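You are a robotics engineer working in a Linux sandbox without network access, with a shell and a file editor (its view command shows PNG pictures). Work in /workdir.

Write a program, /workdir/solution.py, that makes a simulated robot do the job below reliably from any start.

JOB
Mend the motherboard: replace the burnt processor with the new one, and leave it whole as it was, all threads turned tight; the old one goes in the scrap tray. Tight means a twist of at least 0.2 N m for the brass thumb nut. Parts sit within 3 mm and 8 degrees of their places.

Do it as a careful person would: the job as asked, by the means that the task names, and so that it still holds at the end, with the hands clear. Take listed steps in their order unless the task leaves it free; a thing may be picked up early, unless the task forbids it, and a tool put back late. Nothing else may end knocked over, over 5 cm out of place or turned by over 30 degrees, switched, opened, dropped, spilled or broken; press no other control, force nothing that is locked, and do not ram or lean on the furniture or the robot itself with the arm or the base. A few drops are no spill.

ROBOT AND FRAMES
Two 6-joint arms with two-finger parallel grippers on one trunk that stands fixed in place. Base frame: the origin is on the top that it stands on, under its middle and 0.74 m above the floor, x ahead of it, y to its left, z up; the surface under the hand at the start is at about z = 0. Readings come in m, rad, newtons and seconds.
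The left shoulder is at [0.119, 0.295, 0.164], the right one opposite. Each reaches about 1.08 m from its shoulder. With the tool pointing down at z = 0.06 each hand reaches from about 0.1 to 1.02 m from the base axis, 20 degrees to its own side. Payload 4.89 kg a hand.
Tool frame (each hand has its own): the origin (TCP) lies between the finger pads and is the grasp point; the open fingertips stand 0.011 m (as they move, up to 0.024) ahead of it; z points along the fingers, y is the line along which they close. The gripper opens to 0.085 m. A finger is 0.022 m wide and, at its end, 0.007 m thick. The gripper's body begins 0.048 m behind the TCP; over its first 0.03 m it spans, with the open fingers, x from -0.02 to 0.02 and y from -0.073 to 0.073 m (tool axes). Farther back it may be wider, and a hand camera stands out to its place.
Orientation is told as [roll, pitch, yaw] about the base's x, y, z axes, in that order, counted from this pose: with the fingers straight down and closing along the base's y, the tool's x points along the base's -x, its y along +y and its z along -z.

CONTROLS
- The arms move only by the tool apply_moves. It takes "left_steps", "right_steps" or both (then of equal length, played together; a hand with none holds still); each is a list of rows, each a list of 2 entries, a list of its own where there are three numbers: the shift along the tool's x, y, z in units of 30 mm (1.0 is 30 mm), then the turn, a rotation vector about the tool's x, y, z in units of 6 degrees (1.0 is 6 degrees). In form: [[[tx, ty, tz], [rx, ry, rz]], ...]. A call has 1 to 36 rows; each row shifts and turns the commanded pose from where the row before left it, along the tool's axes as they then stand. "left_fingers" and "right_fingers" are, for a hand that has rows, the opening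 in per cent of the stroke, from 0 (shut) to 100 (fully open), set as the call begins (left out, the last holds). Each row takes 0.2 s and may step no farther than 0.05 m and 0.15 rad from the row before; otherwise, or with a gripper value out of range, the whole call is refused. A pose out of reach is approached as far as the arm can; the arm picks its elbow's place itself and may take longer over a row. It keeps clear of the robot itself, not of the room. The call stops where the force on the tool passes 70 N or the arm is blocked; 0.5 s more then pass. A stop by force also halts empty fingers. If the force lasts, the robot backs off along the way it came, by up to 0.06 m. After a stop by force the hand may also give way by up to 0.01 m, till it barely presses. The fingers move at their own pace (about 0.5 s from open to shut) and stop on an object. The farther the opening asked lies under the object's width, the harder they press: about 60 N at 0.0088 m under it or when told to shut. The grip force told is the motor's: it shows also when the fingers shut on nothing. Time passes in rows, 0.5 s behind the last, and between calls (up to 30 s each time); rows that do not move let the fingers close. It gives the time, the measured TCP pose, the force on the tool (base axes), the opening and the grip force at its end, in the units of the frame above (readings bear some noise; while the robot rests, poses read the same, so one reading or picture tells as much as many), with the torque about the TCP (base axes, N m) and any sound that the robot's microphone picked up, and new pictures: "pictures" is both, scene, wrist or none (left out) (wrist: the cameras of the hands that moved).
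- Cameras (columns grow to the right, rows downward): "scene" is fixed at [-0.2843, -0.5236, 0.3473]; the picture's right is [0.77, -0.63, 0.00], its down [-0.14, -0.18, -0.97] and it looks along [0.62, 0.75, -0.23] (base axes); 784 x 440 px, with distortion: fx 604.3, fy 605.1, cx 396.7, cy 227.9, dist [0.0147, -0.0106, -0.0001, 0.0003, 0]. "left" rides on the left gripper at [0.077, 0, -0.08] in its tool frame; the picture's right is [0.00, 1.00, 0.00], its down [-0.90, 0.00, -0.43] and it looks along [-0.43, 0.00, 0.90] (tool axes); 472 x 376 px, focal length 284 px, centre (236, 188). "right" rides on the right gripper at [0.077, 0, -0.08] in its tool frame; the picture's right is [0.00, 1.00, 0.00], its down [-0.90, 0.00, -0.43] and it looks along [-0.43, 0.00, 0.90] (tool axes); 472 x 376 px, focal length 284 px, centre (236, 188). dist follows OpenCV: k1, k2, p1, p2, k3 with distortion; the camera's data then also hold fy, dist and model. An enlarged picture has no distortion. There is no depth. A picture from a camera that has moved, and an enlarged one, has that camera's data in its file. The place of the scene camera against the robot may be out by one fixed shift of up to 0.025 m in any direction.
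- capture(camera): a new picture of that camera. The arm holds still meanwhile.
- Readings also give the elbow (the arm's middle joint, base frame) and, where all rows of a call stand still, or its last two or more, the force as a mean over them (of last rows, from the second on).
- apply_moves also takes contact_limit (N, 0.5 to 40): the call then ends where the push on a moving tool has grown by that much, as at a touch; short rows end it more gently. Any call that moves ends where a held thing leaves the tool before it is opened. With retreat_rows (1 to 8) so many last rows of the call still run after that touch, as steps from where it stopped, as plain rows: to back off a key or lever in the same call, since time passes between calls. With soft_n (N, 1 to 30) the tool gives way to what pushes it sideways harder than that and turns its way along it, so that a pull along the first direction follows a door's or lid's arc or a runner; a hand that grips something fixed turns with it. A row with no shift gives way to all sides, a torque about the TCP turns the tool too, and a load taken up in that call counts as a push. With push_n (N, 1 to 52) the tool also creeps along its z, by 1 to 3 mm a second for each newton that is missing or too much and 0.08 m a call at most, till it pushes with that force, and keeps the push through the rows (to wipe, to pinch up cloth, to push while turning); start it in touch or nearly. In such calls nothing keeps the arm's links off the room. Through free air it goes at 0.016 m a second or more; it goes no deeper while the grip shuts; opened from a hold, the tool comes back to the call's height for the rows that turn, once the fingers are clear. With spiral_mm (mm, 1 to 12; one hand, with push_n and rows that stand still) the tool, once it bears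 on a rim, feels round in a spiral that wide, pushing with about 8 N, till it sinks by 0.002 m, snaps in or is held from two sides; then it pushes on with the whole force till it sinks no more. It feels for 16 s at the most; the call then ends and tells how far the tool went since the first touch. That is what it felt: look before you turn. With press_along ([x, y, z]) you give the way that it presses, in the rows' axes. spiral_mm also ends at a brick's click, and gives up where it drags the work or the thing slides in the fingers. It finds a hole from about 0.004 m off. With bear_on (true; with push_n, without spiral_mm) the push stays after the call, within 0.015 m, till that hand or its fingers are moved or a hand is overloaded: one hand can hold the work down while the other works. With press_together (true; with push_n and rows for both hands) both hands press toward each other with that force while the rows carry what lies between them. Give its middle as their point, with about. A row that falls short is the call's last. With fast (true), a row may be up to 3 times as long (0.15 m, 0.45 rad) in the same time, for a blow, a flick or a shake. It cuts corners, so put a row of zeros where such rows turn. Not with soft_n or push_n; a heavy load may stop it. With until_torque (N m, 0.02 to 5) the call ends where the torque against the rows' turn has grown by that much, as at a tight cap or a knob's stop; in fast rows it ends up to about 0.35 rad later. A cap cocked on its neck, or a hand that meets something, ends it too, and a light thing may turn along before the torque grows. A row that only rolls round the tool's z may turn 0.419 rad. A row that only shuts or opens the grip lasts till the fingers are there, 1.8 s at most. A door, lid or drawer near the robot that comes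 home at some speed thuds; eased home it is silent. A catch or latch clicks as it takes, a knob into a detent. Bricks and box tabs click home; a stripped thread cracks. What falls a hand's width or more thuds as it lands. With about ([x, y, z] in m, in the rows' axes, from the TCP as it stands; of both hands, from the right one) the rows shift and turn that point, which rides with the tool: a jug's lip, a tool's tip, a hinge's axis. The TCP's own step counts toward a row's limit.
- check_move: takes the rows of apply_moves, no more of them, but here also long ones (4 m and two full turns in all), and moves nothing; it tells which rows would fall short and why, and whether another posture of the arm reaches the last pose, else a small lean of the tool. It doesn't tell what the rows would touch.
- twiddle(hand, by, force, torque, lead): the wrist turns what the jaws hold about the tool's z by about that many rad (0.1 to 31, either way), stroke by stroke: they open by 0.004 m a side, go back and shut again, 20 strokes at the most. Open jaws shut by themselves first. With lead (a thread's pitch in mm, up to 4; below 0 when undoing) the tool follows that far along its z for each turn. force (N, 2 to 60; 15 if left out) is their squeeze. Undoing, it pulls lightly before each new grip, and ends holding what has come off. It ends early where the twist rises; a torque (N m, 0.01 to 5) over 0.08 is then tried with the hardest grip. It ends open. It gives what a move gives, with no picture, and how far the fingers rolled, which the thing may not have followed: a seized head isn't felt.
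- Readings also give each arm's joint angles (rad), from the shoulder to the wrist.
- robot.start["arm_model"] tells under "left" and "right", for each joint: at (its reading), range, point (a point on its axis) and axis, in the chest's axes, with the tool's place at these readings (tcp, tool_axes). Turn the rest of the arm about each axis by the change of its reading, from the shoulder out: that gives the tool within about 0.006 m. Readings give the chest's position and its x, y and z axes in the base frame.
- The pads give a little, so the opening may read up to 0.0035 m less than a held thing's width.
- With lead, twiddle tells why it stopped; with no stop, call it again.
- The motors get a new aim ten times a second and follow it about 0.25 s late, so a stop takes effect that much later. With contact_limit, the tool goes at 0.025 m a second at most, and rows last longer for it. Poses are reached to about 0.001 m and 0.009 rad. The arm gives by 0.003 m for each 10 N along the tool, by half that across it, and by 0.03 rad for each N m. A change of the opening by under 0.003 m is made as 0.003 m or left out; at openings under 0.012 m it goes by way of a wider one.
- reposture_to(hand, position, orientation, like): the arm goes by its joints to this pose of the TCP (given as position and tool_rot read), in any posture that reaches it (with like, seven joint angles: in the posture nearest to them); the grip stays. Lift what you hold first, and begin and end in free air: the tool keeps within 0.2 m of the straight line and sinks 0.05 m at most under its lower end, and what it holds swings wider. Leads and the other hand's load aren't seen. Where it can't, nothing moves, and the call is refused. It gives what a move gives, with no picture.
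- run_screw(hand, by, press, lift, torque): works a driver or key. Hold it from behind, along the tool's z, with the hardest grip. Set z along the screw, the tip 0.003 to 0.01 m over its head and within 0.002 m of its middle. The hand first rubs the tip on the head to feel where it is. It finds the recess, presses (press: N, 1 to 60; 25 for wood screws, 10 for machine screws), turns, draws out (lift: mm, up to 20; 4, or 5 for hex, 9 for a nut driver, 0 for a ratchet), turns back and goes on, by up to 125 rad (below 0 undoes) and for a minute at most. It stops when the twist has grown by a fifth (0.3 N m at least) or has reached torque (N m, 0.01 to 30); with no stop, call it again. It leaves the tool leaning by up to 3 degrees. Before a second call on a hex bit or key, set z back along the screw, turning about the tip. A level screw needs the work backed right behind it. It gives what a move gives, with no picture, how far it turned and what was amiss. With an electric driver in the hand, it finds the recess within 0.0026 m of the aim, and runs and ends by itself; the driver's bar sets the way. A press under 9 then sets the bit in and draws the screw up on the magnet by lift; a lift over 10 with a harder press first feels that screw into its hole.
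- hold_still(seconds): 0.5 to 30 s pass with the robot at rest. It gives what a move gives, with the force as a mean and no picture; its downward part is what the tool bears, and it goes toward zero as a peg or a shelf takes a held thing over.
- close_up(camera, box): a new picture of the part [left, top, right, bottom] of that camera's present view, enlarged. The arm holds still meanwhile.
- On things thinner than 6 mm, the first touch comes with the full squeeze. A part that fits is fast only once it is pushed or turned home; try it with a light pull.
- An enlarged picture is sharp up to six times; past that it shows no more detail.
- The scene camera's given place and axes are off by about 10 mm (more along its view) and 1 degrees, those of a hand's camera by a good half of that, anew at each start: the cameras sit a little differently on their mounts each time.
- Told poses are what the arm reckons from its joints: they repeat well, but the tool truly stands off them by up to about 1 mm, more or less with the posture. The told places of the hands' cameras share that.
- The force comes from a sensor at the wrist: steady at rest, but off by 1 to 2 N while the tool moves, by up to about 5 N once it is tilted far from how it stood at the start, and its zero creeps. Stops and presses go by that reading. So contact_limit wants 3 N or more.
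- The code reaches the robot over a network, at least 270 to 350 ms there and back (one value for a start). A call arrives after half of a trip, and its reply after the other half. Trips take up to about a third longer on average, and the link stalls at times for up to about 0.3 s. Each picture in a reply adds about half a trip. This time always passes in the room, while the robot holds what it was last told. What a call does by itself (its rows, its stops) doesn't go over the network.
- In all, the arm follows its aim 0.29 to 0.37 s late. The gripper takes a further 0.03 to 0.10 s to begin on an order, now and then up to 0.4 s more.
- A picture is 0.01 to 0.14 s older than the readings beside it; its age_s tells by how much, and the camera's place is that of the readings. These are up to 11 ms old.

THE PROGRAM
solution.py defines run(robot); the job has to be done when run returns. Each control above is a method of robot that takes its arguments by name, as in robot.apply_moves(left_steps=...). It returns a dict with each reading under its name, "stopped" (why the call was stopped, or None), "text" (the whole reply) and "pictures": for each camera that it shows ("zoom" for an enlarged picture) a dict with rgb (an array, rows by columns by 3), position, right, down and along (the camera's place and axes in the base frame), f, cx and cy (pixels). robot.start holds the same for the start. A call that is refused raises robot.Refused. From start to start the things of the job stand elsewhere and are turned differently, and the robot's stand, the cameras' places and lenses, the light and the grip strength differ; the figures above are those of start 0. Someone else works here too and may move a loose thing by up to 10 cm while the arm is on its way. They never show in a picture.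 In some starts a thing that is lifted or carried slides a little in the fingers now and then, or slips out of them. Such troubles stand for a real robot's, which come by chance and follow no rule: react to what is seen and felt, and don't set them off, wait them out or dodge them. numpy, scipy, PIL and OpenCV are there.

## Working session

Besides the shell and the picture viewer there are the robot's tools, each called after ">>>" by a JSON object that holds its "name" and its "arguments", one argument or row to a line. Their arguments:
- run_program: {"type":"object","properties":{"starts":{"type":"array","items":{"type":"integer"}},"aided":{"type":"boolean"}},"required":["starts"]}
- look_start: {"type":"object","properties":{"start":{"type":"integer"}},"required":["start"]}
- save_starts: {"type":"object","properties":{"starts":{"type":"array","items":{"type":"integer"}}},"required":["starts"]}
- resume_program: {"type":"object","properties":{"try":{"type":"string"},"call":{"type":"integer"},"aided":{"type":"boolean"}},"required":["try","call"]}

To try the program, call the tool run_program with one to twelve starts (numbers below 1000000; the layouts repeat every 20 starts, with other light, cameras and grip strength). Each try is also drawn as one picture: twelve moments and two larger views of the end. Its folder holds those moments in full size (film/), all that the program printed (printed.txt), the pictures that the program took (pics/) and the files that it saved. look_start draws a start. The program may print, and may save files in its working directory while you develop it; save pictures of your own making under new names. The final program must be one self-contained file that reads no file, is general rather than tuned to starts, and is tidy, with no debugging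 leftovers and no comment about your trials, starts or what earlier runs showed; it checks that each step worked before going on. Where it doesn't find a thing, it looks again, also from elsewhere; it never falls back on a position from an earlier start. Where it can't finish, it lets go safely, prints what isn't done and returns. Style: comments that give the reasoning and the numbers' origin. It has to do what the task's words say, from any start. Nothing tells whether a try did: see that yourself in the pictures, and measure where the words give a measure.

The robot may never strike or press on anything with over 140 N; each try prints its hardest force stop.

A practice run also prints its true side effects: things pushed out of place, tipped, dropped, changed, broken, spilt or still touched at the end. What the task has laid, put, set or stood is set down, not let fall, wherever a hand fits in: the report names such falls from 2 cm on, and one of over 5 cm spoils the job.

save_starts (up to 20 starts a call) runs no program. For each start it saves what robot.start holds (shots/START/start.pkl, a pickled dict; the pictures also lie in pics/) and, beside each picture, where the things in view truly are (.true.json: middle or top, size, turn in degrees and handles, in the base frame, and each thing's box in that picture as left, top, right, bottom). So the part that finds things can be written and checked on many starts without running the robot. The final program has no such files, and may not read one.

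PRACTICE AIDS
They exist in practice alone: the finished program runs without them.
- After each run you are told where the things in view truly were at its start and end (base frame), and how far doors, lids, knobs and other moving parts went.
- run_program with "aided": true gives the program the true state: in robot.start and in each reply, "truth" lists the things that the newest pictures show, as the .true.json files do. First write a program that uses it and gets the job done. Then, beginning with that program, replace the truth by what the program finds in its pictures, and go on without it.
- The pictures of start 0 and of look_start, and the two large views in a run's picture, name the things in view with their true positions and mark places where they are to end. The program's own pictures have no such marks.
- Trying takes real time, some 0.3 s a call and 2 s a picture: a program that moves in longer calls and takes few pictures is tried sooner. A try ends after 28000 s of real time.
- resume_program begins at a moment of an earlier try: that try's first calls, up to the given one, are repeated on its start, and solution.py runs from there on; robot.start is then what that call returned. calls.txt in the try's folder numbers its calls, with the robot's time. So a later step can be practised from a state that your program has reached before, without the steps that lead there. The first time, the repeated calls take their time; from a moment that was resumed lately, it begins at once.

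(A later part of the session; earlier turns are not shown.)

View /workdir/pics/m.png

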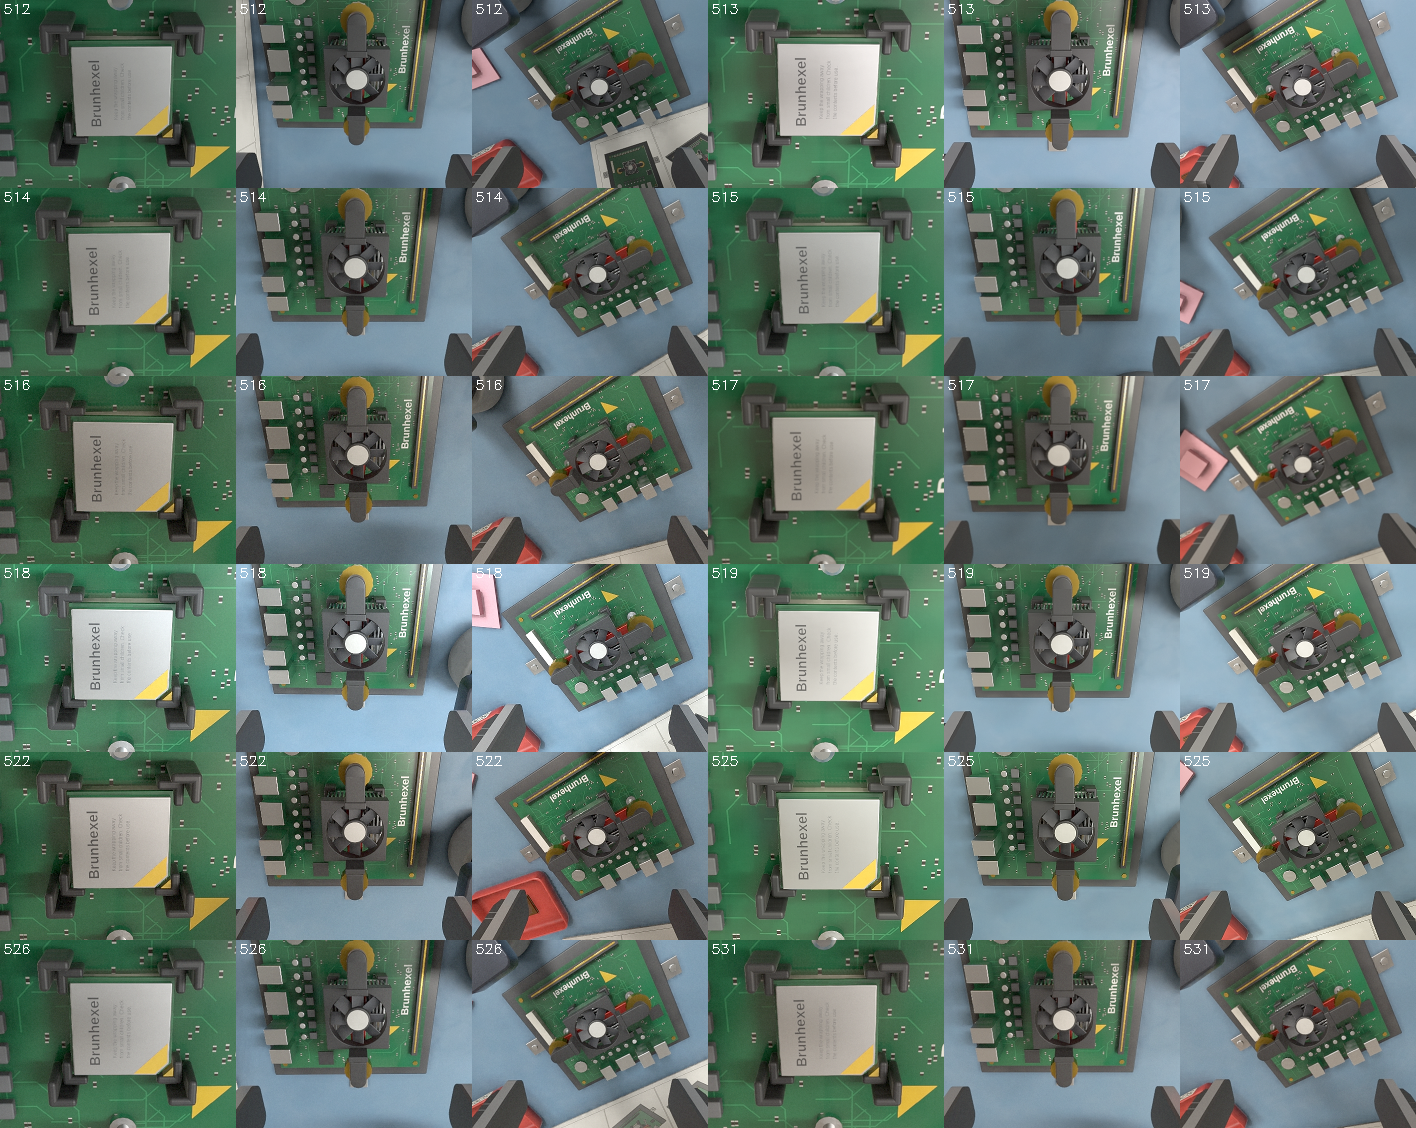

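```bash
cd /workdir && cmp solution.py final_v8.py && cmp solution.py runs/072_start512/solution.py && echo same; sed -n 1,32p solution.py; grep -n -i "open(\|imwrite\|pickle\|truth\|\.load(\|savez\|start [0-9]\|trial\|debug\|TODO\|earlier\|practice" solution.py; grep -n "print(" solution.py; python3 -m pyflakes solution.py 2>&1 | head -3
```

```text
same
"""Replace a motherboard's burnt processor.

The right arm does the work and sees through its wrist camera; the left one stays out of the way.
The order is the leaflet's: fan, thumb nuts, clamp bar and heat sink come off and wait on the bench,
the burnt processor goes to the scrap tray, and the new one and the cooler go on in reverse.

Every pose comes from fitting a wire model of the thing to a picture. Loose things are looked at
right before they are gripped (somebody may have moved them), and again in the hand right before
they are put in (they may have slid). Lengths are in m, those of the models in mm.
"""
from collections import namedtuple
from contextlib import suppress
from copy import copy
from functools import cached_property, lru_cache
from itertools import chain, product, repeat

import cv2
import numpy as np
from scipy import ndimage, optimize
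from scipy.sparse.csgraph import dijkstra
from scipy.spatial import KDTree
from scipy.spatial.transform import Rotation

MM = 0.001
DEG = np.pi / 180
X, Y, Z = np.eye(3)
inv = np.linalg.inv


class Trouble(Exception):
    """A step has failed in every way that the program knows."""

1374:        print(f'Looking for the {thing.name}.')
1745:                print(f'The {part.name} has slipped out of the fingers.')
1921:        print(f'Taking the cooler off to get at the {part.name}.')
2229:        print('The motherboard is mended.')
2231:        print(f'Stopped: {reason}. Not done: ' + '; '.join(step[0] for step in steps) + '.')
python3.13: No module named pyflakes
```

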